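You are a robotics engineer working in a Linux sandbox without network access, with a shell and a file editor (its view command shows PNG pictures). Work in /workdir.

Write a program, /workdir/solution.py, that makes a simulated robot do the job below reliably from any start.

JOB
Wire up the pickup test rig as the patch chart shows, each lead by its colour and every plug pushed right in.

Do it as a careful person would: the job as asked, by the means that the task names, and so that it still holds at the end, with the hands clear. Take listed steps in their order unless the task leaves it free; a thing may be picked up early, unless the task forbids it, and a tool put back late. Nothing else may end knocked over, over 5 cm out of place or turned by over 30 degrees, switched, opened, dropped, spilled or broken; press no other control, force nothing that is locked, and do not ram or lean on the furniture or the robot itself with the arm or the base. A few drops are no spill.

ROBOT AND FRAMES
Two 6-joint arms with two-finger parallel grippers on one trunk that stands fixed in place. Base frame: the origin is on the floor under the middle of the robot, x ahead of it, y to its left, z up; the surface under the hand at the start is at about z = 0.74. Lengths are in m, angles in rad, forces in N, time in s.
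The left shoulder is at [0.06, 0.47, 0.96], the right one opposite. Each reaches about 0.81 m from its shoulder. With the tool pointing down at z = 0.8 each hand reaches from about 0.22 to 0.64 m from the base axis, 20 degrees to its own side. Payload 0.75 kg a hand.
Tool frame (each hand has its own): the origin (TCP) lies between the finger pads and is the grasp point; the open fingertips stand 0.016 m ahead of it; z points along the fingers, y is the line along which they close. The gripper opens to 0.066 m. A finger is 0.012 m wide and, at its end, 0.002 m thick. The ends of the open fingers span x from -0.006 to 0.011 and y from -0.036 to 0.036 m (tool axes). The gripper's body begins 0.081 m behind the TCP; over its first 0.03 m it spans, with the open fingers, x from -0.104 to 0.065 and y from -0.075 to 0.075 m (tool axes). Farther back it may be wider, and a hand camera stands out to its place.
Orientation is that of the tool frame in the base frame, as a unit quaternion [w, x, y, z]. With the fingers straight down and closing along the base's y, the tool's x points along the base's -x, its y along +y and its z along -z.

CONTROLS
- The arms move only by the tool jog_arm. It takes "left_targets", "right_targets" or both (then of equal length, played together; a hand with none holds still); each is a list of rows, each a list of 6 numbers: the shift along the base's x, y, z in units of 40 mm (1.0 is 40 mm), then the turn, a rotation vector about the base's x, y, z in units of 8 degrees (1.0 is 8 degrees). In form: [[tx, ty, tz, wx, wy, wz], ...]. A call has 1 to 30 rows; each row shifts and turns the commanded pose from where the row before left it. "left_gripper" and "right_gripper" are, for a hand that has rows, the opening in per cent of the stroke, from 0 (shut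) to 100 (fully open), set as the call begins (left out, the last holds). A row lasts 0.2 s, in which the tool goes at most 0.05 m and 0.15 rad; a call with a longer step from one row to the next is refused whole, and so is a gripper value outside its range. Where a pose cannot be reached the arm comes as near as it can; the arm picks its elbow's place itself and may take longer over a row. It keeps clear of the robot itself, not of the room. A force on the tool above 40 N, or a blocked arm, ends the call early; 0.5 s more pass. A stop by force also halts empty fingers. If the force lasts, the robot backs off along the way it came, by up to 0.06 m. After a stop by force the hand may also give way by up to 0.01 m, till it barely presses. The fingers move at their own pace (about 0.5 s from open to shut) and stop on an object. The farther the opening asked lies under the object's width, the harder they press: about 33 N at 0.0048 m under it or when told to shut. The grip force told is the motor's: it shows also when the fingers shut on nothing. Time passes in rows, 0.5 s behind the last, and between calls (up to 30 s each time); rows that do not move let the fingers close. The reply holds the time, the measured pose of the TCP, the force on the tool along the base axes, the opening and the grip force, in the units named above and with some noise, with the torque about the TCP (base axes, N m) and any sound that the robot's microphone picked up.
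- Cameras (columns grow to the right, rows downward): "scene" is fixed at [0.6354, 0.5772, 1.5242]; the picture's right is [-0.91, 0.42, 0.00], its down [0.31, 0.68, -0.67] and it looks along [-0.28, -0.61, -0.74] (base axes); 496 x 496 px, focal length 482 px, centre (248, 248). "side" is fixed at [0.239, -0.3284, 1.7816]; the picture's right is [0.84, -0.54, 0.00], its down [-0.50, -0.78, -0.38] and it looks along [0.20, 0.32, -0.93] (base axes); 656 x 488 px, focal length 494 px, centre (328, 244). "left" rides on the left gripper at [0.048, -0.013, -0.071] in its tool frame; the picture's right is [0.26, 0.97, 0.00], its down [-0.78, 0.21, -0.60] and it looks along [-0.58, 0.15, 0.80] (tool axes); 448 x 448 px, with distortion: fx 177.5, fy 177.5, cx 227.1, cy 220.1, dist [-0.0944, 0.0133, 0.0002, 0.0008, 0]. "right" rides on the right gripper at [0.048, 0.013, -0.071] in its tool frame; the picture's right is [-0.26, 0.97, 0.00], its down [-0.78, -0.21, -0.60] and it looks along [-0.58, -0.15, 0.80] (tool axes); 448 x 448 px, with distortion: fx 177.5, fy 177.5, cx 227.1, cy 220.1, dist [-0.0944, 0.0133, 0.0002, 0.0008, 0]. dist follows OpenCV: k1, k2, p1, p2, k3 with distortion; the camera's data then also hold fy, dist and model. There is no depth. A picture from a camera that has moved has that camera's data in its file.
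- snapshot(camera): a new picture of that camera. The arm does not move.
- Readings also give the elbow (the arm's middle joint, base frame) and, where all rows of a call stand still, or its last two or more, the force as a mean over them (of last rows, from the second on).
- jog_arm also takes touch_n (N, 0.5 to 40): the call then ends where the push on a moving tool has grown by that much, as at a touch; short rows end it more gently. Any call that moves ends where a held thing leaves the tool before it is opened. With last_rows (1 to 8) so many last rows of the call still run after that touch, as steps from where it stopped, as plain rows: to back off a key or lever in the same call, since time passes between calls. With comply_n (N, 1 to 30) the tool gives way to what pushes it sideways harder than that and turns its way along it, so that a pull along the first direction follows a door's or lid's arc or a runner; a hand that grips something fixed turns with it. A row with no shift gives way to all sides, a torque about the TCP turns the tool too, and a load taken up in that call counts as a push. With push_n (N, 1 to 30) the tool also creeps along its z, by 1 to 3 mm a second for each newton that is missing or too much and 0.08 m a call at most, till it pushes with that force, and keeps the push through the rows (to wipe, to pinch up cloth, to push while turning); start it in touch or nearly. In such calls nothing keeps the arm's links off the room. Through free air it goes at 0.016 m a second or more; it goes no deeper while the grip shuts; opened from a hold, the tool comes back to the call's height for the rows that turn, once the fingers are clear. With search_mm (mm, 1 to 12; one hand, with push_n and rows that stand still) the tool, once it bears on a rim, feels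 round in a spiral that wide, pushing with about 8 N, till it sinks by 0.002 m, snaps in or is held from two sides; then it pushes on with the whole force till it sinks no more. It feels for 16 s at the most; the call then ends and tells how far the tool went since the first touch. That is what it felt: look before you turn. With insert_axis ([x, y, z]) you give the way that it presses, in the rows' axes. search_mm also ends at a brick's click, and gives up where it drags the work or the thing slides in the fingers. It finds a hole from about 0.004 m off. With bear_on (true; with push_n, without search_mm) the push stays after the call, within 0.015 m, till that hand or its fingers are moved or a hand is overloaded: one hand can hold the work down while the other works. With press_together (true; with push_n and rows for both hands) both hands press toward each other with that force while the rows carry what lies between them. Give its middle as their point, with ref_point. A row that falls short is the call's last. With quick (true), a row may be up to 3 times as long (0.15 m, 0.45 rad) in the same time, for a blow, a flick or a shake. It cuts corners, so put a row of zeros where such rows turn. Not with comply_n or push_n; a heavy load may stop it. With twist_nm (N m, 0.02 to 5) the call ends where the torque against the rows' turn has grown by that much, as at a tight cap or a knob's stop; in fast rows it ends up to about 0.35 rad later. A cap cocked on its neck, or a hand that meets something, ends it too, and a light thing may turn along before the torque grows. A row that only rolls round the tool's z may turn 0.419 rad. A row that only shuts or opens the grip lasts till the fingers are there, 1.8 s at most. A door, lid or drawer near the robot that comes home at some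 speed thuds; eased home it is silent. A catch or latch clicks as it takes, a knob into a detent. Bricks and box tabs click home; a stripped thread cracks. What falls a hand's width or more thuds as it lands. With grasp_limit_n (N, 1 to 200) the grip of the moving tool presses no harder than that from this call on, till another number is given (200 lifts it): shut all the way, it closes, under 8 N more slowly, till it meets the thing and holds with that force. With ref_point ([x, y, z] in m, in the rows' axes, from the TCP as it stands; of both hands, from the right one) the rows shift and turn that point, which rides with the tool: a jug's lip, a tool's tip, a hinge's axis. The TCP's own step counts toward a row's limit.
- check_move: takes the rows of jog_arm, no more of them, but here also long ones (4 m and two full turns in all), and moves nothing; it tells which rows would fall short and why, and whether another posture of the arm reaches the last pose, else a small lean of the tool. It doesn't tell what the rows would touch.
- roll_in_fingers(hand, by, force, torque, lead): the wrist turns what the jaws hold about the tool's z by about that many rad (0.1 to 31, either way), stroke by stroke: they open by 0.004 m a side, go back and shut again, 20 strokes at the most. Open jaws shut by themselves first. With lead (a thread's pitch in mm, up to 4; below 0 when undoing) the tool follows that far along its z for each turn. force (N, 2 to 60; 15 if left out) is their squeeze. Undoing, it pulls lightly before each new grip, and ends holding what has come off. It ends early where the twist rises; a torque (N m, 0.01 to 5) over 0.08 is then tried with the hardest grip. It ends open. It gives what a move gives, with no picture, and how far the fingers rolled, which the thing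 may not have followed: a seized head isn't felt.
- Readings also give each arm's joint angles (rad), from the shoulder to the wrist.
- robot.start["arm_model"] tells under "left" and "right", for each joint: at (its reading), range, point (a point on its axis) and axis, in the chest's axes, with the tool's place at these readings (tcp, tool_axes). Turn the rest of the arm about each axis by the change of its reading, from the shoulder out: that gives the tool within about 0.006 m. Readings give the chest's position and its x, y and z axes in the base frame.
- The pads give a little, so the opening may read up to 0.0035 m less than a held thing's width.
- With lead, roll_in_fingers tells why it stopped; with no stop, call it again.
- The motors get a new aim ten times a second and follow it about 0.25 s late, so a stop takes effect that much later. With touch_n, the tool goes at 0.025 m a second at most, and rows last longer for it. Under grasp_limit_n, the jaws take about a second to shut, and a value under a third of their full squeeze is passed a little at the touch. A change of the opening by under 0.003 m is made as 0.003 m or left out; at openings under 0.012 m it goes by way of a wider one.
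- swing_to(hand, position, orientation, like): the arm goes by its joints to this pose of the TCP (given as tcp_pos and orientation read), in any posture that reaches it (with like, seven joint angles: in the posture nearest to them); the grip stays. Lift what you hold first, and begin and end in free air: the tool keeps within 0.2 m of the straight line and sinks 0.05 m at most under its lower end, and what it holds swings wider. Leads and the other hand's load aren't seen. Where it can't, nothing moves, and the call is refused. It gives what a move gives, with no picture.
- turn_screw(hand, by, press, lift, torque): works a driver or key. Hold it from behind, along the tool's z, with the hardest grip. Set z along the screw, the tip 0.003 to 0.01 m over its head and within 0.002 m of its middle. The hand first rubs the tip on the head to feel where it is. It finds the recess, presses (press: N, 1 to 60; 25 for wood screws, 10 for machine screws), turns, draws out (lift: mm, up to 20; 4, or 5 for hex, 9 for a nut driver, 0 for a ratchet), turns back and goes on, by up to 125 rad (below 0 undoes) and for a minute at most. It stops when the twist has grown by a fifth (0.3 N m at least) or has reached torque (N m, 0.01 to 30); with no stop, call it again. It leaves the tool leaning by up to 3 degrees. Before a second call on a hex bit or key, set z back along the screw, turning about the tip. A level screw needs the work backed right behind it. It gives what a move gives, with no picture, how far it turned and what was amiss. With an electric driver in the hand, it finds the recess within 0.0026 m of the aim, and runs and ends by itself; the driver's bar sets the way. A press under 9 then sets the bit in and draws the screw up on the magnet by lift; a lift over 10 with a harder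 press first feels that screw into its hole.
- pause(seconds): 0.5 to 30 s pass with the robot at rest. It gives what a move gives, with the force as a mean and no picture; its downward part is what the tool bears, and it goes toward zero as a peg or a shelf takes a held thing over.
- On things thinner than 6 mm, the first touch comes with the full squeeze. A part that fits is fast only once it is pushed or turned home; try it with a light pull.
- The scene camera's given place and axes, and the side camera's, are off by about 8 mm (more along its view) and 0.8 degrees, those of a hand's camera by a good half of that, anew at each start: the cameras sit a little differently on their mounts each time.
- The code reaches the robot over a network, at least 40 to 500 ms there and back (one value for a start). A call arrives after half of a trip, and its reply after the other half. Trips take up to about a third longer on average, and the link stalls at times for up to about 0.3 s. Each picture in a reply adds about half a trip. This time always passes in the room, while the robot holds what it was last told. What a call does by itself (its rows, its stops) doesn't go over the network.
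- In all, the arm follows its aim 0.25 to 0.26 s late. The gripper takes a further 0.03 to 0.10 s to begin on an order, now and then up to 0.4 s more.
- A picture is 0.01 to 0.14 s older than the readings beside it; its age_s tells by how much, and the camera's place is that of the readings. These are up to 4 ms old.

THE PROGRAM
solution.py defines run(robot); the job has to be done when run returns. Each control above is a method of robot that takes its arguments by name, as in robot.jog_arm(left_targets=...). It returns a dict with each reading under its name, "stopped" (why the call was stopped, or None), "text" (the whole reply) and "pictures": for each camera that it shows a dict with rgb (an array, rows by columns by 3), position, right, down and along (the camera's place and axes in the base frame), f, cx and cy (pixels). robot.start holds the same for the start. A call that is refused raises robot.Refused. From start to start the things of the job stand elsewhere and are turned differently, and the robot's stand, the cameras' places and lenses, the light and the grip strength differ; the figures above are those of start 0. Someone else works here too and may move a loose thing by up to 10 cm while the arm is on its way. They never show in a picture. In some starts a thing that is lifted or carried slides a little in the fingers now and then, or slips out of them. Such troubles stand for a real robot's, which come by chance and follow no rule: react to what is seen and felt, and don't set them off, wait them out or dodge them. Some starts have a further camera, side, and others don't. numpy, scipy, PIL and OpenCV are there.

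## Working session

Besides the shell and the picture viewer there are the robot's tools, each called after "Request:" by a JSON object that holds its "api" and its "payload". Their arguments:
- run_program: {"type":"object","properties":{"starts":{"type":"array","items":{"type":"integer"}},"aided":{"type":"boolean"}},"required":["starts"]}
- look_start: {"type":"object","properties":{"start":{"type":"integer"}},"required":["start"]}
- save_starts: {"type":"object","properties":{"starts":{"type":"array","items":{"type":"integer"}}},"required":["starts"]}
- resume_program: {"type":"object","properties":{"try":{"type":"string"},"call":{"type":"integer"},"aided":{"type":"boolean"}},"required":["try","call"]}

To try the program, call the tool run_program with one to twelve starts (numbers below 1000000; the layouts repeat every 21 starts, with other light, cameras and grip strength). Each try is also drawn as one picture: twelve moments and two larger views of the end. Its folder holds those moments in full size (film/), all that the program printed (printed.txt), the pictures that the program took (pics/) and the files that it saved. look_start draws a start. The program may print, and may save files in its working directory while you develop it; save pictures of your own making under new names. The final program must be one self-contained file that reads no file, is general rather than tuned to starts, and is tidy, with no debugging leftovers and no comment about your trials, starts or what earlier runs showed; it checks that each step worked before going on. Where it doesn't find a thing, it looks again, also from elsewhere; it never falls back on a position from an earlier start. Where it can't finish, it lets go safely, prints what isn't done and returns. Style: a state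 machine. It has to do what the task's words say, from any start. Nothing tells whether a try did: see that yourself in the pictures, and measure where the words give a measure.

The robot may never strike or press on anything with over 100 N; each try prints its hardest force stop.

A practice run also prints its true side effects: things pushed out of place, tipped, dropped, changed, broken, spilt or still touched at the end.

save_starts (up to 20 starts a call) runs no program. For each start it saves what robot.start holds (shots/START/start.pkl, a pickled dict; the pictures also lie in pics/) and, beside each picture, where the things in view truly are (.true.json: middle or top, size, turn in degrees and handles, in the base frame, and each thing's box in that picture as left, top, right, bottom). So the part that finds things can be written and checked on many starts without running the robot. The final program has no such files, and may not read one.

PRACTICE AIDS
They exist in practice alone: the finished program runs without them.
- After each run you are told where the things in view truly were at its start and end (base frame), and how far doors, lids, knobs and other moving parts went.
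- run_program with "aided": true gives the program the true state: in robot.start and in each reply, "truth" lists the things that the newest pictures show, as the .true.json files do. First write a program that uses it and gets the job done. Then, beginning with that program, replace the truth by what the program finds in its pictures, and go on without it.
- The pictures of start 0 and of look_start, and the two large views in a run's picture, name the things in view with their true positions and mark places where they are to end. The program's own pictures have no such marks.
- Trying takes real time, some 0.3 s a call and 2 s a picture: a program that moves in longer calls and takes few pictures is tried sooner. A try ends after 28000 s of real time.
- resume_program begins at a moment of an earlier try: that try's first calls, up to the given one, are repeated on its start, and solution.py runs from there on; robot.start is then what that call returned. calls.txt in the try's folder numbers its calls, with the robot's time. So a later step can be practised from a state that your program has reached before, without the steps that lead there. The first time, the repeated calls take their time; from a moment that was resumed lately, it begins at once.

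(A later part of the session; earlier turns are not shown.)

Request:
{"api": "run_program", "payload": {"starts": [81,82,83,84,85,86,87,88,89,90]}}

```text
start 81: the program ran to its end; ended at 1329 s after 550 calls; force stops 0; side effects: none; picture: runs/044_start81/film.png
truly, at the start (base frame, m): red patch lead middle [0.388, 0.256, 0.743]; red plug middle [0.412, 0.174, 0.746], turned 121.0 degrees; red plug middle [0.447, 0.194, 0.746], turned 120.0 degrees; white patch lead middle [0.411, -0.323, 0.743]; white plug middle [0.364, -0.252, 0.746], turned 110.0 degrees; white plug middle [0.401, -0.238, 0.746], turned 111.0 degrees; blue patch lead middle [0.524, 0.206, 0.743]; blue plug middle [0.5, 0.123, 0.746], turned 88.0 degrees; blue plug middle [0.54, 0.121, 0.746], turned 87.0 degrees; green patch lead middle [0.533, -0.499, 0.743]; green plug middle [0.497, -0.421, 0.746], turned 101.0 degrees; green plug middle [0.536, -0.413, 0.746], turned 102.0 degrees; yellow patch lead middle [0.614, 0.205, 0.743]; yellow plug middle [0.588, 0.123, 0.746], turned 86.0 degrees; yellow plug middle [0.628, 0.12, 0.746], turned 85.0 degrees; purple patch lead middle [0.651, -0.463, 0.743]
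truly, at the end (base frame, m): red patch lead middle [0.549, 0.059, 0.836]; red plug middle [0.494, 0.035, 0.792], turned 2.0 degrees; red plug middle [0.557, 0.013, 0.792], turned -12.0 degrees; white patch lead middle [0.532, -0.019, 0.841]; white plug middle [0.495, -0.003, 0.792], turned -105.0 degrees; white plug middle [0.559, -0.077, 0.792], turned 140.0 degrees; blue patch lead middle [0.533, -0.09, 0.833]; blue plug middle [0.561, -0.167, 0.792], turned -74.0 degrees; blue plug middle [0.496, -0.041, 0.793], turned -18.0 degrees; green patch lead middle [0.532, -0.103, 0.834]; green plug middle [0.497, -0.085, 0.792], turned -156.0 degrees; green plug middle [0.498, -0.137, 0.792], turned 1.0 degrees; yellow patch lead middle [0.516, -0.197, 0.868]; yellow plug middle [0.501, -0.237, 0.792], turned -180.0 degrees; yellow plug middle [0.499, -0.181, 0.792], turned -171.0 degrees; purple patch lead middle [0.546, -0.303, 0.816]
Setback in the step feel: the pin did not find the socket

start 82: the program ran to its end; ended at 1348 s after 630 calls; force stops 0; side effects: none; picture: runs/044_start82/film.png
truly, at the start (base frame, m): red patch lead middle [0.395, 0.302, 0.743]; red plug middle [0.387, 0.216, 0.746], turned 99.0 degrees; red plug middle [0.427, 0.222, 0.746], turned 98.0 degrees; white patch lead middle [0.37, -0.42, 0.743]; white plug middle [0.347, -0.338, 0.746], turned 93.0 degrees; white plug middle [0.387, -0.336, 0.746], turned 93.0 degrees; blue patch lead middle [0.639, 0.21, 0.745]; blue plug middle [0.633, 0.127, 0.746], turned -172.0 degrees; blue plug middle [0.673, 0.131, 0.746], turned 174.0 degrees; green patch lead middle [0.539, -0.417, 0.743]; green plug middle [0.5, -0.341, 0.746], turned 103.0 degrees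; green plug middle [0.539, -0.331, 0.746], turned 104.0 degrees; yellow patch lead middle [0.564, 0.281, 0.743]; yellow plug middle [0.585, 0.197, 0.746], turned 117.0 degrees; yellow plug middle [0.62, 0.215, 0.746], turned -81.0 degrees; purple patch lead middle [0.603, -0.438, 0.743]
truly, at the end (base frame, m): red patch lead middle [0.454, 0.127, 0.834]; red plug middle [0.403, 0.095, 0.792], turned 26.0 degrees; red plug middle [0.469, 0.082, 0.792], turned 11.0 degrees; white patch lead middle [0.47, 0.033, 0.812]; white plug middle [0.41, 0.057, 0.792], turned -95.0 degrees; white plug middle [0.485, -0.006, 0.792], turned 55.0 degrees; blue patch lead middle [0.45, -0.043, 0.834]; blue plug middle [0.417, 0.02, 0.792], turned 171.0 degrees; blue plug middle [0.501, -0.094, 0.792], turned 49.0 degrees; green patch lead middle [0.46, -0.047, 0.86]; green plug middle [0.425, -0.023, 0.792], turned -171.0 degrees; green plug middle [0.434, -0.074, 0.792], turned 53.0 degrees; yellow patch lead middle [0.483, -0.154, 0.838]; yellow plug middle [0.452, -0.173, 0.792], turned -5.0 degrees; yellow plug middle [0.442, -0.118, 0.792], turned 11.0 degrees; purple patch lead middle [0.516, -0.232, 0.819]
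Setback in the step feel: the pin did not find the socket
Setback in the step feel: the pin did not find the socket

start 83: the program ran to its end; ended at 1218 s after 592 calls; force stops 0; side effects: none; picture: runs/044_start83/film.png
truly, at the start (base frame, m): red patch lead middle [0.363, 0.297, 0.743]; red plug middle [0.397, 0.218, 0.746], turned 128.0 degrees; red plug middle [0.429, 0.242, 0.746], turned 127.0 degrees; white patch lead middle [0.358, -0.39, 0.743]; white plug middle [0.35, -0.305, 0.746], turned 82.0 degrees; white plug middle [0.39, -0.31, 0.746], turned 83.0 degrees; blue patch lead middle [0.561, 0.276, 0.743]; blue plug middle [0.498, 0.216, 0.746], turned 113.0 degrees; blue plug middle [0.532, 0.195, 0.746], turned 84.0 degrees; green patch lead middle [0.545, -0.416, 0.743]; green plug middle [0.496, -0.342, 0.746], turned 11.0 degrees; green plug middle [0.534, -0.336, 0.746], turned 42.0 degrees; yellow patch lead middle [0.648, 0.293, 0.745]; yellow plug middle [0.62, 0.217, 0.746], turned -141.0 degrees; yellow plug middle [0.639, 0.211, 0.748], turned 92.0 degrees; purple patch lead middle [0.634, -0.44, 0.745]
truly, at the end (base frame, m): red patch lead middle [0.547, 0.121, 0.856]; red plug middle [0.499, 0.107, 0.792], turned 44.0 degrees; red plug middle [0.557, 0.074, 0.792], turned 3.0 degrees; white patch lead middle [0.529, 0.029, 0.865]; white plug middle [0.493, 0.069, 0.792], turned -152.0 degrees; white plug middle [0.544, -0.015, 0.792], turned 14.0 degrees; blue patch lead middle [0.505, -0.018, 0.819]; blue plug middle [0.53, -0.104, 0.792], turned -49.0 degrees; blue plug middle [0.488, 0.032, 0.792], turned 10.0 degrees; green patch lead middle [0.49, -0.01, 0.824]; green plug middle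 [0.482, -0.012, 0.792], turned -163.0 degrees; green plug middle [0.474, -0.063, 0.792], turned 85.0 degrees; yellow patch lead middle [0.478, -0.123, 0.87]; yellow plug middle [0.467, -0.107, 0.792], turned 75.0 degrees; yellow plug middle [0.459, -0.162, 0.792], turned -8.0 degrees; purple patch lead middle [0.494, -0.232, 0.817]
Setback in the step measure: the plug is not where it was
Setback in the step pick: the plug lies badly in the fingers
Setback in the step find: did not find the plug

start 84: the program ran to its end; ended at 1371 s after 615 calls; force stops 0; side effects: none; picture: runs/044_start84/film.png
truly, at the start (base frame, m): red patch lead middle [0.343, 0.244, 0.743]; red plug middle [0.291, 0.176, 0.746], turned 67.0 degrees; red plug middle [0.328, 0.16, 0.746], turned 66.0 degrees; white patch lead middle [0.425, -0.431, 0.743]; white plug middle [0.394, -0.352, 0.746], turned 98.0 degrees; white plug middle [0.433, -0.346, 0.746], turned 98.0 degrees; blue patch lead middle [0.405, 0.277, 0.743]; blue plug middle [0.372, 0.197, 0.746], turned 82.0 degrees; blue plug middle [0.412, 0.191, 0.746], turned 81.0 degrees; green patch lead middle [0.535, -0.442, 0.743]; green plug middle [0.503, -0.363, 0.746], turned 98.0 degrees; green plug middle [0.543, -0.356, 0.746], turned 99.0 degrees; yellow patch lead middle [0.567, 0.285, 0.743]; yellow plug middle [0.56, 0.2, 0.746], turned 99.0 degrees; yellow plug middle [0.6, 0.206, 0.746], turned 98.0 degrees; purple patch lead middle [0.674, -0.419, 0.743]
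truly, at the end (base frame, m): red patch lead middle [0.476, 0.124, 0.828]; red plug middle [0.425, 0.092, 0.792], turned 12.0 degrees; red plug middle [0.49, 0.079, 0.792], turned 11.0 degrees; white patch lead middle [0.491, 0.048, 0.829]; white plug middle [0.432, 0.054, 0.792], turned -123.0 degrees; blue patch lead middle [0.472, -0.027, 0.819]; blue plug middle [0.523, -0.097, 0.792], turned -38.0 degrees; blue plug middle [0.439, 0.017, 0.792], turned 3.0 degrees; green patch lead middle [0.489, -0.058, 0.84]; green plug middle [0.456, -0.077, 0.792], turned -174.0 degrees; yellow patch lead middle [0.243, -0.037, 0.745]; yellow plug middle [0.301, 0.063, 0.746], turned 156.0 degrees; yellow plug middle [0.319, -0.122, 0.748], turned 144.0 degrees; purple patch lead middle [0.53, -0.233, 0.816]; purple plug middle [0.541, -0.196, 0.792], turned 177.0 degrees; purple plug middle [0.482, -0.219, 0.792], turned -10.0 degrees
 of reach
Setback in the step recover: a pose was out of reach
Setback in the step recover: a pose was out of reach
Setback in the step recover: a pose was out of reach
Setback in the step recover: a pose was out of reach
Setback in the step recover: a pose was out of reach
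Setback in the step recover: a pose was out of reach
Setback in the step recover: a pose was out of reach
Setback in the step recover: a pose was out of reach
Setback in the step recover: a pose was out of reach
Setback in the step recover: a pose was out of reach
Setback in the step recover: a pose was out of reach
Setback in the step recover: a pose was out of reach
Setback in the step recover: a pose was out of reach
Setback in the step recover: a pose was out of reach
Setback in the step recover: a pose was out of reach
Setback in the step recover: a pose was out of reach
Setback in the step recover: a pose was out of reach
Setback in the step recover: a pose was out of reach
Setback in the step recover: a pose was out of reach
Setback in the step recover: a pose was out of reach
Setback in the step recover: a pose was out of reach
Setback in the step recover: a pose was out of reach
Setback in the step recover: a pose was out of reach
Setback in the step recover: a pose was out of reach
Setback in the step recover: a pose was out of reach
Setback in the step recover: a pose was out of reach
Setback in the step recover: a pose was out of reach
Setback in the step recover: a pose was out of reach
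Setback in the step recover: a pose was out of reach
Setback in the step recover: a pose was out of reach
Setback in the step recover: a pose was out of reach
Setback in the step recover: a pose was out of reach
Setback in the step recover: a pose was out of reach
Setback in the step recover: a pose was out of reach
Setback in the step recover: a pose was out of reach
Setback in the step recover: a pose was out of reach
Setback in the step recover: a pose was out of reach
Setback in the step recover: a pose was out of reach
Setback in the step recover: a pose was out of reach
Setback in the step recover: a pose was out of reach
Setback in the step recover: a pose was out of reach
Setback in the step recover: a pose was out of reach
Setback in the step recover: a pose was out of reach
Setback in the step recover: a pose was out of reach
Setback in the step recover: a pose was out of reach
Setback in the step recover: a pose was out of reach
Not done: no plug is seated in VOLUME OUT, TONE IN.

start 85: the program ran to its end; ended at 1392 s after 581 calls; force stops 0; side effects: none; picture: runs/044_start85/film.png
truly, at the start (base frame, m): red patch lead middle [0.421, 0.286, 0.743]; red plug middle [0.423, 0.2, 0.746], turned 106.0 degrees; red plug middle [0.461, 0.211, 0.746], turned 105.0 degrees; white patch lead middle [0.354, -0.271, 0.743]; white plug middle [0.301, -0.205, 0.746], turned 116.0 degrees; white plug middle [0.337, -0.188, 0.746], turned 116.0 degrees; blue patch lead middle [0.515, 0.325, 0.743]; blue plug middle [0.496, 0.241, 0.746], turned 92.0 degrees; blue plug middle [0.536, 0.241, 0.746], turned 91.0 degrees; green patch lead middle [0.482, -0.402, 0.743]; green plug middle [0.489, -0.316, 0.746], turned 72.0 degrees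; green plug middle [0.527, -0.329, 0.746], turned 73.0 degrees; yellow patch lead middle [0.643, 0.283, 0.743]; yellow plug middle [0.584, 0.22, 0.746], turned 60.0 degrees; yellow plug middle [0.619, 0.201, 0.746], turned 60.0 degrees; purple patch lead middle [0.664, -0.421, 0.743]
truly, at the end (base frame, m): red patch lead middle [0.557, 0.117, 0.829]; red plug middle [0.5, 0.099, 0.792], turned 6.0 degrees; red plug middle [0.56, 0.07, 0.792], turned -5.0 degrees; white patch lead middle [0.559, 0.037, 0.823]; white plug middle [0.552, -0.02, 0.792], turned -31.0 degrees; white plug middle [0.497, 0.061, 0.792], turned 158.0 degrees; blue patch lead middle [0.514, -0.027, 0.819]; blue plug middle [0.545, -0.109, 0.792], turned -47.0 degrees; blue plug middle [0.494, 0.023, 0.792], turned 7.0 degrees; green patch lead middle [0.509, -0.055, 0.866]; green plug middle [0.49, -0.021, 0.792], turned -173.0 degrees; green plug middle [0.486, -0.073, 0.792], turned 3.0 degrees; yellow patch lead middle [0.493, -0.156, 0.867]; yellow plug middle [0.478, -0.172, 0.792], turned -42.0 degrees; yellow plug middle [0.482, -0.117, 0.792], turned 4.0 degrees; purple patch lead middle [0.507, -0.232, 0.812]
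Setback in the step regrip: the plug is not in its socket
Setback in the step measure: the plug is not where it was
Setback in the step lay_down: a pose was out of reach

start 86: the program ran to its end; ended at 1664 s after 751 calls; force stops 0; side effects: none; picture: runs/044_start86/film.png
truly, at the start (base frame, m): red patch lead middle [0.452, 0.317, 0.743]; red plug middle [0.445, 0.232, 0.746], turned 100.0 degrees; red plug middle [0.485, 0.238, 0.746], turned 99.0 degrees; white patch lead middle [0.421, -0.42, 0.743]; white plug middle [0.402, -0.337, 0.746], turned 89.0 degrees; white plug middle [0.442, -0.338, 0.746], turned 89.0 degrees; blue patch lead middle [0.541, 0.275, 0.743]; blue plug middle [0.555, 0.19, 0.746], turned 113.0 degrees; blue plug middle [0.592, 0.206, 0.746], turned 113.0 degrees; green patch lead middle [0.577, -0.419, 0.744]; green plug middle [0.544, -0.344, 0.746], turned -169.0 degrees; green plug middle [0.561, -0.336, 0.746], turned -159.0 degrees; yellow patch lead middle [0.681, 0.306, 0.743]; yellow plug middle [0.65, 0.226, 0.746], turned 82.0 degrees; yellow plug middle [0.689, 0.22, 0.746], turned 81.0 degrees; purple patch lead middle [0.621, -0.435, 0.743]
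truly, at the end (base frame, m): red patch lead middle [0.517, 0.11, 0.813]; red plug middle [0.466, 0.088, 0.792], turned -31.0 degrees; red plug middle [0.531, 0.078, 0.792], turned 7.0 degrees; white patch lead middle [0.503, 0.014, 0.808]; white plug middle [0.474, 0.05, 0.792], turned -100.0 degrees; white plug middle [0.551, -0.01, 0.792], turned -120.0 degrees; blue patch lead middle [0.528, -0.038, 0.816]; blue plug middle [0.482, 0.014, 0.792], turned 4.0 degrees; blue plug middle [0.571, -0.098, 0.792], turned 52.0 degrees; green patch lead middle [0.496, -0.024, 0.828]; green plug middle [0.492, -0.03, 0.792], turned -95.0 degrees; green plug middle [0.503, -0.08, 0.792], turned 105.0 degrees; yellow patch lead middle [0.329, -0.134, 0.754]; yellow plug middle [0.312, -0.168, 0.746], turned 30.0 degrees; yellow plug middle [0.338, -0.211, 0.747], turned 43.0 degrees; purple patch lead middle [0.588, -0.242, 0.843]
 of reach
Setback in the step recover: a pose was out of reach
Setback in the step recover: a pose was out of reach
Setback in the step recover: a pose was out of reach
Setback in the step recover: a pose was out of reach
Setback in the step recover: a pose was out of reach
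Setback in the step recover: a pose was out of reach
Setback in the step recover: a pose was out of reach
Setback in the step recover: a pose was out of reach
Setback in the step recover: a pose was out of reach
Setback in the step recover: a pose was out of reach
Setback in the step recover: a pose was out of reach
Setback in the step recover: a pose was out of reach
Setback in the step recover: a pose was out of reach
Setback in the step recover: a pose was out of reach
Setback in the step recover: a pose was out of reach
Setback in the step recover: a pose was out of reach
Setback in the step recover: a pose was out of reach
Setback in the step recover: a pose was out of reach
Setback in the step recover: a pose was out of reach
Setback in the step recover: a pose was out of reach
Setback in the step recover: a pose was out of reach
Setback in the step recover: a pose was out of reach
Setback in the step recover: a pose was out of reach
Setback in the step recover: a pose was out of reach
Setback in the step recover: a pose was out of reach
Setback in the step recover: a pose was out of reach
Setback in the step recover: a pose was out of reach
Setback in the step recover: a pose was out of reach
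Setback in the step recover: a pose was out of reach
Setback in the step recover: a pose was out of reach
Setback in the step recover: a pose was out of reach
Setback in the step recover: a pose was out of reach
Setback in the step recover: a pose was out of reach
Setback in the step recover: a pose was out of reach
Setback in the step recover: a pose was out of reach
Setback in the step recover: a pose was out of reach
Setback in the step recover: a pose was out of reach
Setback in the step recover: a pose was out of reach
Setback in the step recover: a pose was out of reach
Setback in the step recover: a pose was out of reach
Setback in the step recover: a pose was out of reach
Setback in the step recover: a pose was out of reach
Setback in the step recover: a pose was out of reach
Setback in the step recover: a pose was out of reach
Setback in the step recover: a pose was out of reach
Setback in the step recover: a pose was out of reach
Not done: no plug is seated in VOLUME OUT, TONE IN.

start 87: the program ran to its end; ended at 1516 s after 655 calls; force stops 0; side effects: none; picture: runs/044_start87/film.png
truly, at the start (base frame, m): red patch lead middle [0.448, 0.299, 0.743]; red plug middle [0.389, 0.233, 0.746], turned 157.0 degrees; red plug middle [0.43, 0.218, 0.746], turned 123.0 degrees; white patch lead middle [0.306, -0.363, 0.743]; white plug middle [0.329, -0.28, 0.746], turned 61.0 degrees; white plug middle [0.364, -0.299, 0.746], turned 62.0 degrees; blue patch lead middle [0.538, 0.267, 0.747]; blue plug middle [0.487, 0.204, 0.746], turned -141.0 degrees; blue plug middle [0.513, 0.191, 0.747], turned 81.0 degrees; green patch lead middle [0.501, -0.413, 0.743]; green plug middle [0.508, -0.328, 0.746], turned 72.0 degrees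; green plug middle [0.546, -0.34, 0.746], turned 72.0 degrees; yellow patch lead middle [0.551, 0.32, 0.743]; yellow plug middle [0.56, 0.234, 0.746], turned 19.0 degrees; yellow plug middle [0.597, 0.247, 0.746], turned 109.0 degrees; purple patch lead middle [0.71, -0.406, 0.743]
truly, at the end (base frame, m): red patch lead middle [0.5, 0.088, 0.816]; red plug middle [0.468, 0.099, 0.792], turned -133.0 degrees; red plug middle [0.53, 0.074, 0.792], turned 3.0 degrees; white patch lead middle [0.516, 0.047, 0.835]; white plug middle [0.468, 0.06, 0.792], turned -105.0 degrees; white plug middle [0.53, -0.016, 0.792], turned -163.0 degrees; blue patch lead middle [0.526, -0.026, 0.843]; blue plug middle [0.53, -0.106, 0.792], turned -158.0 degrees; blue plug middle [0.468, 0.022, 0.792], turned -168.0 degrees; green patch lead middle [0.477, -0.056, 0.871]; green plug middle [0.468, -0.021, 0.792], turned -169.0 degrees; green plug middle [0.468, -0.074, 0.792], turned 8.0 degrees; yellow patch lead middle [0.474, -0.168, 0.817]; yellow plug middle [0.467, -0.173, 0.792], turned 1.0 degrees; yellow plug middle [0.467, -0.118, 0.792], turned 65.0 degrees; purple patch lead middle [0.509, -0.2, 0.812]
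Setback in the step pick: the plug lies badly in the fingers
Setback in the step push: stopped in row 16 (right hand): the held thing left the tool; the commanded pose is now the measured one
Setback in the step find: did not find the plug
Setback in the step measure: the plug is not where it was

start 88: the program ran to its end; ended at 1491 s after 652 calls; force stops 0; side effects: none; picture: runs/044_start88/film.png
truly, at the start (base frame, m): red patch lead middle [0.3, 0.239, 0.743]; red plug middle [0.3, 0.153, 0.746], turned 104.0 degrees; red plug middle [0.339, 0.163, 0.746], turned 104.0 degrees; white patch lead middle [0.367, -0.307, 0.743]; white plug middle [0.299, -0.254, 0.746], turned 129.0 degrees; white plug middle [0.33, -0.229, 0.746], turned 129.0 degrees; blue patch lead middle [0.505, 0.273, 0.743]; blue plug middle [0.508, 0.187, 0.746], turned 105.0 degrees; blue plug middle [0.546, 0.198, 0.746], turned 105.0 degrees; green patch lead middle [0.519, -0.419, 0.743]; green plug middle [0.506, -0.335, 0.746], turned 85.0 degrees; green plug middle [0.546, -0.338, 0.746], turned 86.0 degrees; yellow patch lead middle [0.701, 0.264, 0.743]; yellow plug middle [0.666, 0.186, 0.746], turned 79.0 degrees; yellow plug middle [0.705, 0.178, 0.746], turned 79.0 degrees; purple patch lead middle [0.603, -0.403, 0.743]
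truly, at the end (base frame, m): red patch lead middle [0.536, 0.116, 0.84]; red plug middle [0.481, 0.098, 0.792], turned 5.0 degrees; red plug middle [0.54, 0.067, 0.792], turned -6.0 degrees; white patch lead middle [0.527, 0.04, 0.841]; white plug middle [0.477, 0.059, 0.792], turned -114.0 degrees; white plug middle [0.531, -0.022, 0.792], turned 134.0 degrees; blue patch lead middle [0.49, -0.028, 0.815]; blue plug middle [0.522, -0.111, 0.792], turned 0.0 degrees; blue plug middle [0.473, 0.022, 0.792], turned 16.0 degrees; green patch lead middle [0.46, -0.02, 0.816]; green plug middle [0.464, -0.074, 0.792], turned -36.0 degrees; green plug middle [0.469, -0.022, 0.792], turned 61.0 degrees; yellow patch lead middle [0.433, -0.163, 0.824]; yellow plug middle [0.459, -0.118, 0.792], turned 9.0 degrees; yellow plug middle [0.454, -0.173, 0.792], turned 118.0 degrees; purple patch lead middle [0.502, -0.199, 0.813]
Setback in the step feel: the plug has turned in the fingers
Setback in the step unplug: the plug would not go right in

start 89: the program ran to its end; ended at 1299 s after 551 calls; force stops 0; side effects: none; picture: runs/044_start89/film.png
truly, at the start (base frame, m): red patch lead middle [0.32, 0.239, 0.743]; red plug middle [0.34, 0.156, 0.746], turned 118.0 degrees; red plug middle [0.375, 0.174, 0.746], turned 117.0 degrees; white patch lead middle [0.335, -0.333, 0.743]; white plug middle [0.309, -0.252, 0.746], turned 94.0 degrees; white plug middle [0.349, -0.249, 0.746], turned 95.0 degrees; blue patch lead middle [0.509, 0.272, 0.743]; blue plug middle [0.491, 0.188, 0.746], turned 92.0 degrees; blue plug middle [0.531, 0.189, 0.746], turned 92.0 degrees; green patch lead middle [0.493, -0.447, 0.743]; green plug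 middle [0.508, -0.363, 0.746], turned 66.0 degrees; green plug middle [0.545, -0.379, 0.746], turned 67.0 degrees; yellow patch lead middle [0.622, 0.244, 0.743]; yellow plug middle [0.589, 0.165, 0.746], turned 80.0 degrees; yellow plug middle [0.628, 0.158, 0.746], turned 80.0 degrees; purple patch lead middle [0.584, -0.432, 0.743]
truly, at the end (base frame, m): red patch lead middle [0.524, 0.082, 0.834]; red plug middle [0.468, 0.062, 0.792], turned 2.0 degrees; red plug middle [0.529, 0.034, 0.792], turned -3.0 degrees; white patch lead middle [0.525, -0.006, 0.856]; white plug middle [0.524, -0.056, 0.792], turned 177.0 degrees; white plug middle [0.466, 0.024, 0.792], turned -179.0 degrees; blue patch lead middle [0.486, -0.063, 0.82]; blue plug middle [0.519, -0.145, 0.792], turned -62.0 degrees; blue plug middle [0.464, -0.014, 0.792], turned -9.0 degrees; green patch lead middle [0.485, -0.09, 0.864]; green plug middle [0.461, -0.058, 0.792], turned -170.0 degrees; green plug middle [0.459, -0.11, 0.792], turned 54.0 degrees; yellow patch lead middle [0.484, -0.176, 0.861]; yellow plug middle [0.453, -0.21, 0.792], turned -3.0 degrees; yellow plug middle [0.456, -0.154, 0.792], turned 139.0 degrees; purple patch lead middle [0.502, -0.287, 0.833]
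Setback in the step pick: the fingers missed the plug
Setback in the step feel: the pin did not find the socket

start 90: the program ran to its end; ended at 2341 s after 975 calls; force stops 2, the hardest at 40 N; side effects: none; picture: runs/044_start90/film.png
truly, at the start (base frame, m): red patch lead middle [0.399, 0.291, 0.746]; red plug middle [0.414, 0.208, 0.746], turned 44.0 degrees; red plug middle [0.373, 0.207, 0.746], turned 149.0 degrees; white patch lead middle [0.367, -0.406, 0.743]; white plug middle [0.345, -0.323, 0.746], turned 92.0 degrees; white plug middle [0.385, -0.322, 0.746], turned 92.0 degrees; blue patch lead middle [0.517, 0.264, 0.743]; blue plug middle [0.518, 0.179, 0.746], turned 173.0 degrees; blue plug middle [0.543, 0.183, 0.746], turned 146.0 degrees; green patch lead middle [0.544, -0.414, 0.743]; green plug middle [0.512, -0.335, 0.746], turned 98.0 degrees; green plug middle [0.552, -0.329, 0.746], turned 99.0 degrees; yellow patch lead middle [0.673, 0.303, 0.743]; yellow plug middle [0.62, 0.235, 0.746], turned 65.0 degrees; yellow plug middle [0.656, 0.219, 0.746], turned 65.0 degrees; purple patch lead middle [0.711, -0.382, 0.743]
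truly, at the end (base frame, m): red patch lead middle [0.456, 0.124, 0.836]; red plug middle [0.47, 0.079, 0.792], turned -173.0 degrees; red plug middle [0.407, 0.099, 0.792], turned -173.0 degrees; white patch lead middle [0.338, 0.074, 0.783]; white plug middle [0.408, 0.061, 0.793], turned -110.0 degrees; white plug middle [0.34, 0.064, 0.746], turned -166.0 degrees; blue patch lead middle [0.445, -0.023, 0.817]; blue plug middle [0.48, -0.101, 0.792], turned -81.0 degrees; blue plug middle [0.411, 0.023, 0.792], turned 26.0 degrees; green patch lead middle [0.436, -0.048, 0.814]; green plug middle [0.414, -0.02, 0.792], turned -158.0 degrees; green plug middle [0.416, -0.073, 0.792], turned 54.0 degrees; yellow patch lead middle [0.451, -0.15, 0.858]; yellow plug middle [0.422, -0.172, 0.792], turned -22.0 degrees; yellow plug middle [0.419, -0.117, 0.792], turned 29.0 degrees; purple patch lead middle [0.459, -0.197, 0.812]
Setback in the step push: stopped in row 20 (left hand): the held thing left the tool; the commanded pose is now the measured one
Setback in the step push: stopped in row 19 (right hand): the held thing left the tool; the commanded pose is now the measured one
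Setback in the step regrip: the plug is not in its socket
Setback in the step regrip: the plug is not in its socket
Setback in the step pick: the fingers missed the plug
Setback in the step measure: the plug is not where it was
Setback in the step pick: the fingers missed the plug
Setback in the step pick: the fingers missed the plug
Setback in the step pick: stopped in row 4 (left hand): the force on the tool passed its limit at 40 N (the readings are from after the stop); the commanded pose is now the measured one
Setback in the step measure: the plug is not where it was
Setback in the step pick: the plug lies badly in the fingers
Setback in the step pick: the plug lies badly in the fingers
Setback in the step measure: the plug is not where it was
Setback in the step pick: stopped in row 7 (left hand): the force on the tool passed its limit at 40 N (the readings are from after the stop); the commanded pose is now the measured one
Setback in the step pick: the plug lies badly in the fingers
Setback in the step find: did not find the plug
Setback in the step lay_down: a pose was out of reach
Setback in the step lay_down: a pose was out of reach
Setback in the step lay_down: a pose was out of reach
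Setback in the step lay_down: a pose was out of reach
Setback in the step measure: the plug is not where it was
Setback in the step plan: found no way to take the plug
Setback in the step plan: found no way to take the plug
Setback in the step measure: the plug is not where it was
Not done: no plug is seated in MIDDLE.
```

```bash
cd /workdir; for s in 84 86; do uniq -c runs/044_start$s/printed.txt | cut -c1-150; tail -5 runs/044_start$s/calls.txt; done; sed -n '/    def look(self)/,/    def spheres/p' src/c_arm.py
```

```text
      1 Setback in the step push: stopped in row 20 (right hand): the held thing left the tool; the commanded pose is now the measured one
      1 Setback in the step pick: a pose was out of reach
     63 Setback in the step recover: a pose was out of reach
      1 Not done: no plug is seated in VOLUME OUT, TONE IN.
611 1365.9 s jog_arm
612 1367.5 s jog_arm
613 1368.6 s jog_arm
614 1370.2 s jog_arm
615 1371.2 s jog_arm
      1 Setback in the step regrip: the plug is not in its socket
      1 Setback in the step measure: the plug is not where it was
      1 Setback in the step feel: the pin did not find the socket
      1 Setback in the step push: stopped in row 19 (right hand): the held thing left the tool; the commanded pose is now the measured one
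      1 Setback in the step pick: a pose was out of reach
     60 Setback in the step recover: a pose was out of reach
      1 Not done: no plug is seated in VOLUME OUT, TONE IN.
747 1658.9 s jog_arm
748 1660.5 s jog_arm
749 1661.4 s jog_arm
750 1663.0 s jog_arm
751 1664.0 s jog_arm
    def look(self):
        """A picture from the hand, with the camera's calibrated place; its joints are the read ones."""
        picture = self.link.call("snapshot", camera=self.name)["pictures"][self.name]
        given = Camera(picture)
        axes = given.axes @ self.mount[1].T
        q = self.read_joints((given.place - axes @ self.mount[0], axes))
        camera = Camera(picture, *self.camera_pose(q + self.offsets))
        camera.arm, camera.joints = self, q
        camera.fingers = self.finger_outlines(*self.forward(q + self.offsets))
        return camera

    def finger_outlines(self, place, axes):
        width = self.reading("gripper_width")
        corners = np.array([(k * half, width / 2 + out * thick, z) for z, half, thick in zip(*finger_sections())
                            for k in (-1, 0, 1) for out in (0, 1)])
        return [place + (corners * [1, sign, 1]) @ axes.T for sign in (-1, 1)]

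    def load(self, q):
        """The torque of the arm's own weight on the shoulder and the elbow."""
        points, spins, place, _ = self.chain(q)
        shoulder, elbow, wrist = points[1:4]
        masses = ((0.8, (shoulder + elbow) / 2), (0.9, (elbow + wrist) / 2), (0.7, (wrist + place) / 2))
        return [sum(9.81 * m * np.cross(UP, at - points[j]) @ spins[j] for m, at in masses[j - 1:]) for j in (1, 2)]

    def friction(self, q):
        """How far each joint's command runs ahead of it in a slow move."""
        shoulder, elbow = np.abs(self.load(q))
        return np.array([2.4, 9.5 + 1.1 * shoulder, 2.8 + elbow, 2.0, 5.5, 2.0]) / 1000

    def command(self, q, lag):
        shoulder, elbow = self.load(q)
        sag = np.array([0, 0.002 * (shoulder - 6), 0.011 * (elbow - 1.3), 0, -0.012, 0])
        return self.forward(q - self.offsets + lag - sag)

    def send(self, poses, still=0, opening=None):
        """Commands these poses, one a row, and so many rows that stand still."""
        rows = []
        for place, axes in poses:
            shift, turn = place - self.sent[0], rotvec(axes @ self.sent[1].T)
            parts = int(max(norm(shift) / 0.048, norm(turn) / 0.145)) + 1
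            rows += [list(np.r_[shift / ROW_SHIFT, turn / ROW_TURN] / parts)] * parts
            self.sent = place, axes
        rows += [[0.0] * 6] * still
        grip = {} if opening is None else {f"{self.name}_gripper": opening}
        for first in range(0, len(rows), 30):
            reply = self.link.call("jog_arm", **{f"{self.name}_targets": rows[first:first + 30]}, **grip)
            if reply["stopped"] or "out of reach" in reply["text"]:
                self.lag, reason = np.zeros(6), str(reply["stopped"] or "a pose was out of reach")
                raise (HardStop if "force" in reason or "blocked" in reason else Setback)(reason)

    def head(self, before, goal):
        """Takes goal as the aim, and lets the command of each joint that has to move run ahead by its friction."""
        self.lag = np.where(abs(goal - before) > 2e-4, np.sign(goal - before) * self.friction(goal), self.lag)
        self.aim = goal

    def follow(self, path, again=False, **options):
        """Runs through joint vectors. With again it goes on from the last command, so that a move repeats exactly."""
        if not again:
            self.aim = self.joints
            self.sent = self.command(self.aim, self.lag)
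        poses, self.trail = [], [self.aim, *path]
        for goal in path:
            self.head(self.aim, goal)
            poses.append(self.command(goal, self.lag))
        self.send(poses, **options)

    def retrace(self):
        """Goes some way back along the last move."""
        here, trail = self.pose[0], self.trail
        reached = np.argmin([norm(self.forward(q)[0] - here) for q in trail])
        self.follow(trail[reached::-1][:10], still=1)

    def press(self, path, forces, point):
        """Commands each joint vector of path, and as much beyond it as it takes to push with its force at point."""
        poses = []
        for before, goal, force in zip([path[0], *path], path, forces):
            points, spins = self.chain(goal)[:2]
            self.head(before, goal)
            poses.append(self.command(goal, self.lag + np.cross(spins, point - points) @ force / JOINT_STIFFNESS))
        self.send(poses, still=1)

    def grip(self, opening):
        self.follow([], still=4, opening=opening)
        return self.reading("gripper_width")

    def placed(self, q, place):
        """Joints that put the tool at place with the wrist bent as in q, or None."""
        q = q.copy()
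        for _ in range(12):
            error = place - self.forward(q)[0]
            if norm(error) < 2e-4:
                return q
            step = np.linalg.lstsq(self.jacobian(q)[:3, :3], error, rcond=None)[0]
            q[:3] += step / max(1, norm(step) / 0.3)
        return None

    def spaced(self, start, goal, step):
        """Evenly spaced joint vectors from start to goal, the start left out."""
        probes = [self.forward(q) for q in np.linspace(start, goal, 5)]
        longest = max(max(norm(b[0] - a[0]) / step, norm(rotvec(b[1] @ a[1].T)) / 0.13)
                      for a, b in zip(probes, probes[1:]))
        count = int(max(4 * longest, abs(goal - start).max() / 0.15)) + 1
        return list(np.linspace(start, goal, count + 1)[1:])

    def blend(self, start, goal, step):
        """Like spaced, but with the tool on a straight line as far as the arm reaches it."""
        path, ends = self.spaced(start, goal, step), (self.forward(start)[0], self.forward(goal)[0])
        line = [self.placed(q, place) for q, place in zip(path, np.linspace(*ends, len(path) + 1)[1:])]
        return line if all(self.slack(q) > -0.05 for q in line) else path

    def line(self, start, place, axes=None, step=0.02):
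        """Joint vectors that carry the tool along a line, turning evenly, or None where that is out of reach."""
        p0, r0 = self.forward(start)
        turn = np.zeros(3) if axes is None else rotvec(axes @ r0.T)
        count = int(max(norm(place - p0) / step, norm(turn) / 0.12)) + 1
        path = [start]
        for share in np.arange(1, count + 1) / count:
            q = self.inverse(p0 + share * (place - p0), rot(share * turn) @ r0, path[-1])
            if self.slack(q) < -0.05:
                return None
            path.append(q)
        return path[1:]

    def move(self, place, axes=None, step=0.02, **options):
        path = self.line(self.joints, place, axes, step)
        if path is None:
            raise Setback("a straight move was out of reach")
        self.follow(path, **options)

    def locate(self, point):
        place, axes = self.pose
        return place + axes @ point

    def spheres(self, q, width, cargo=()):
```

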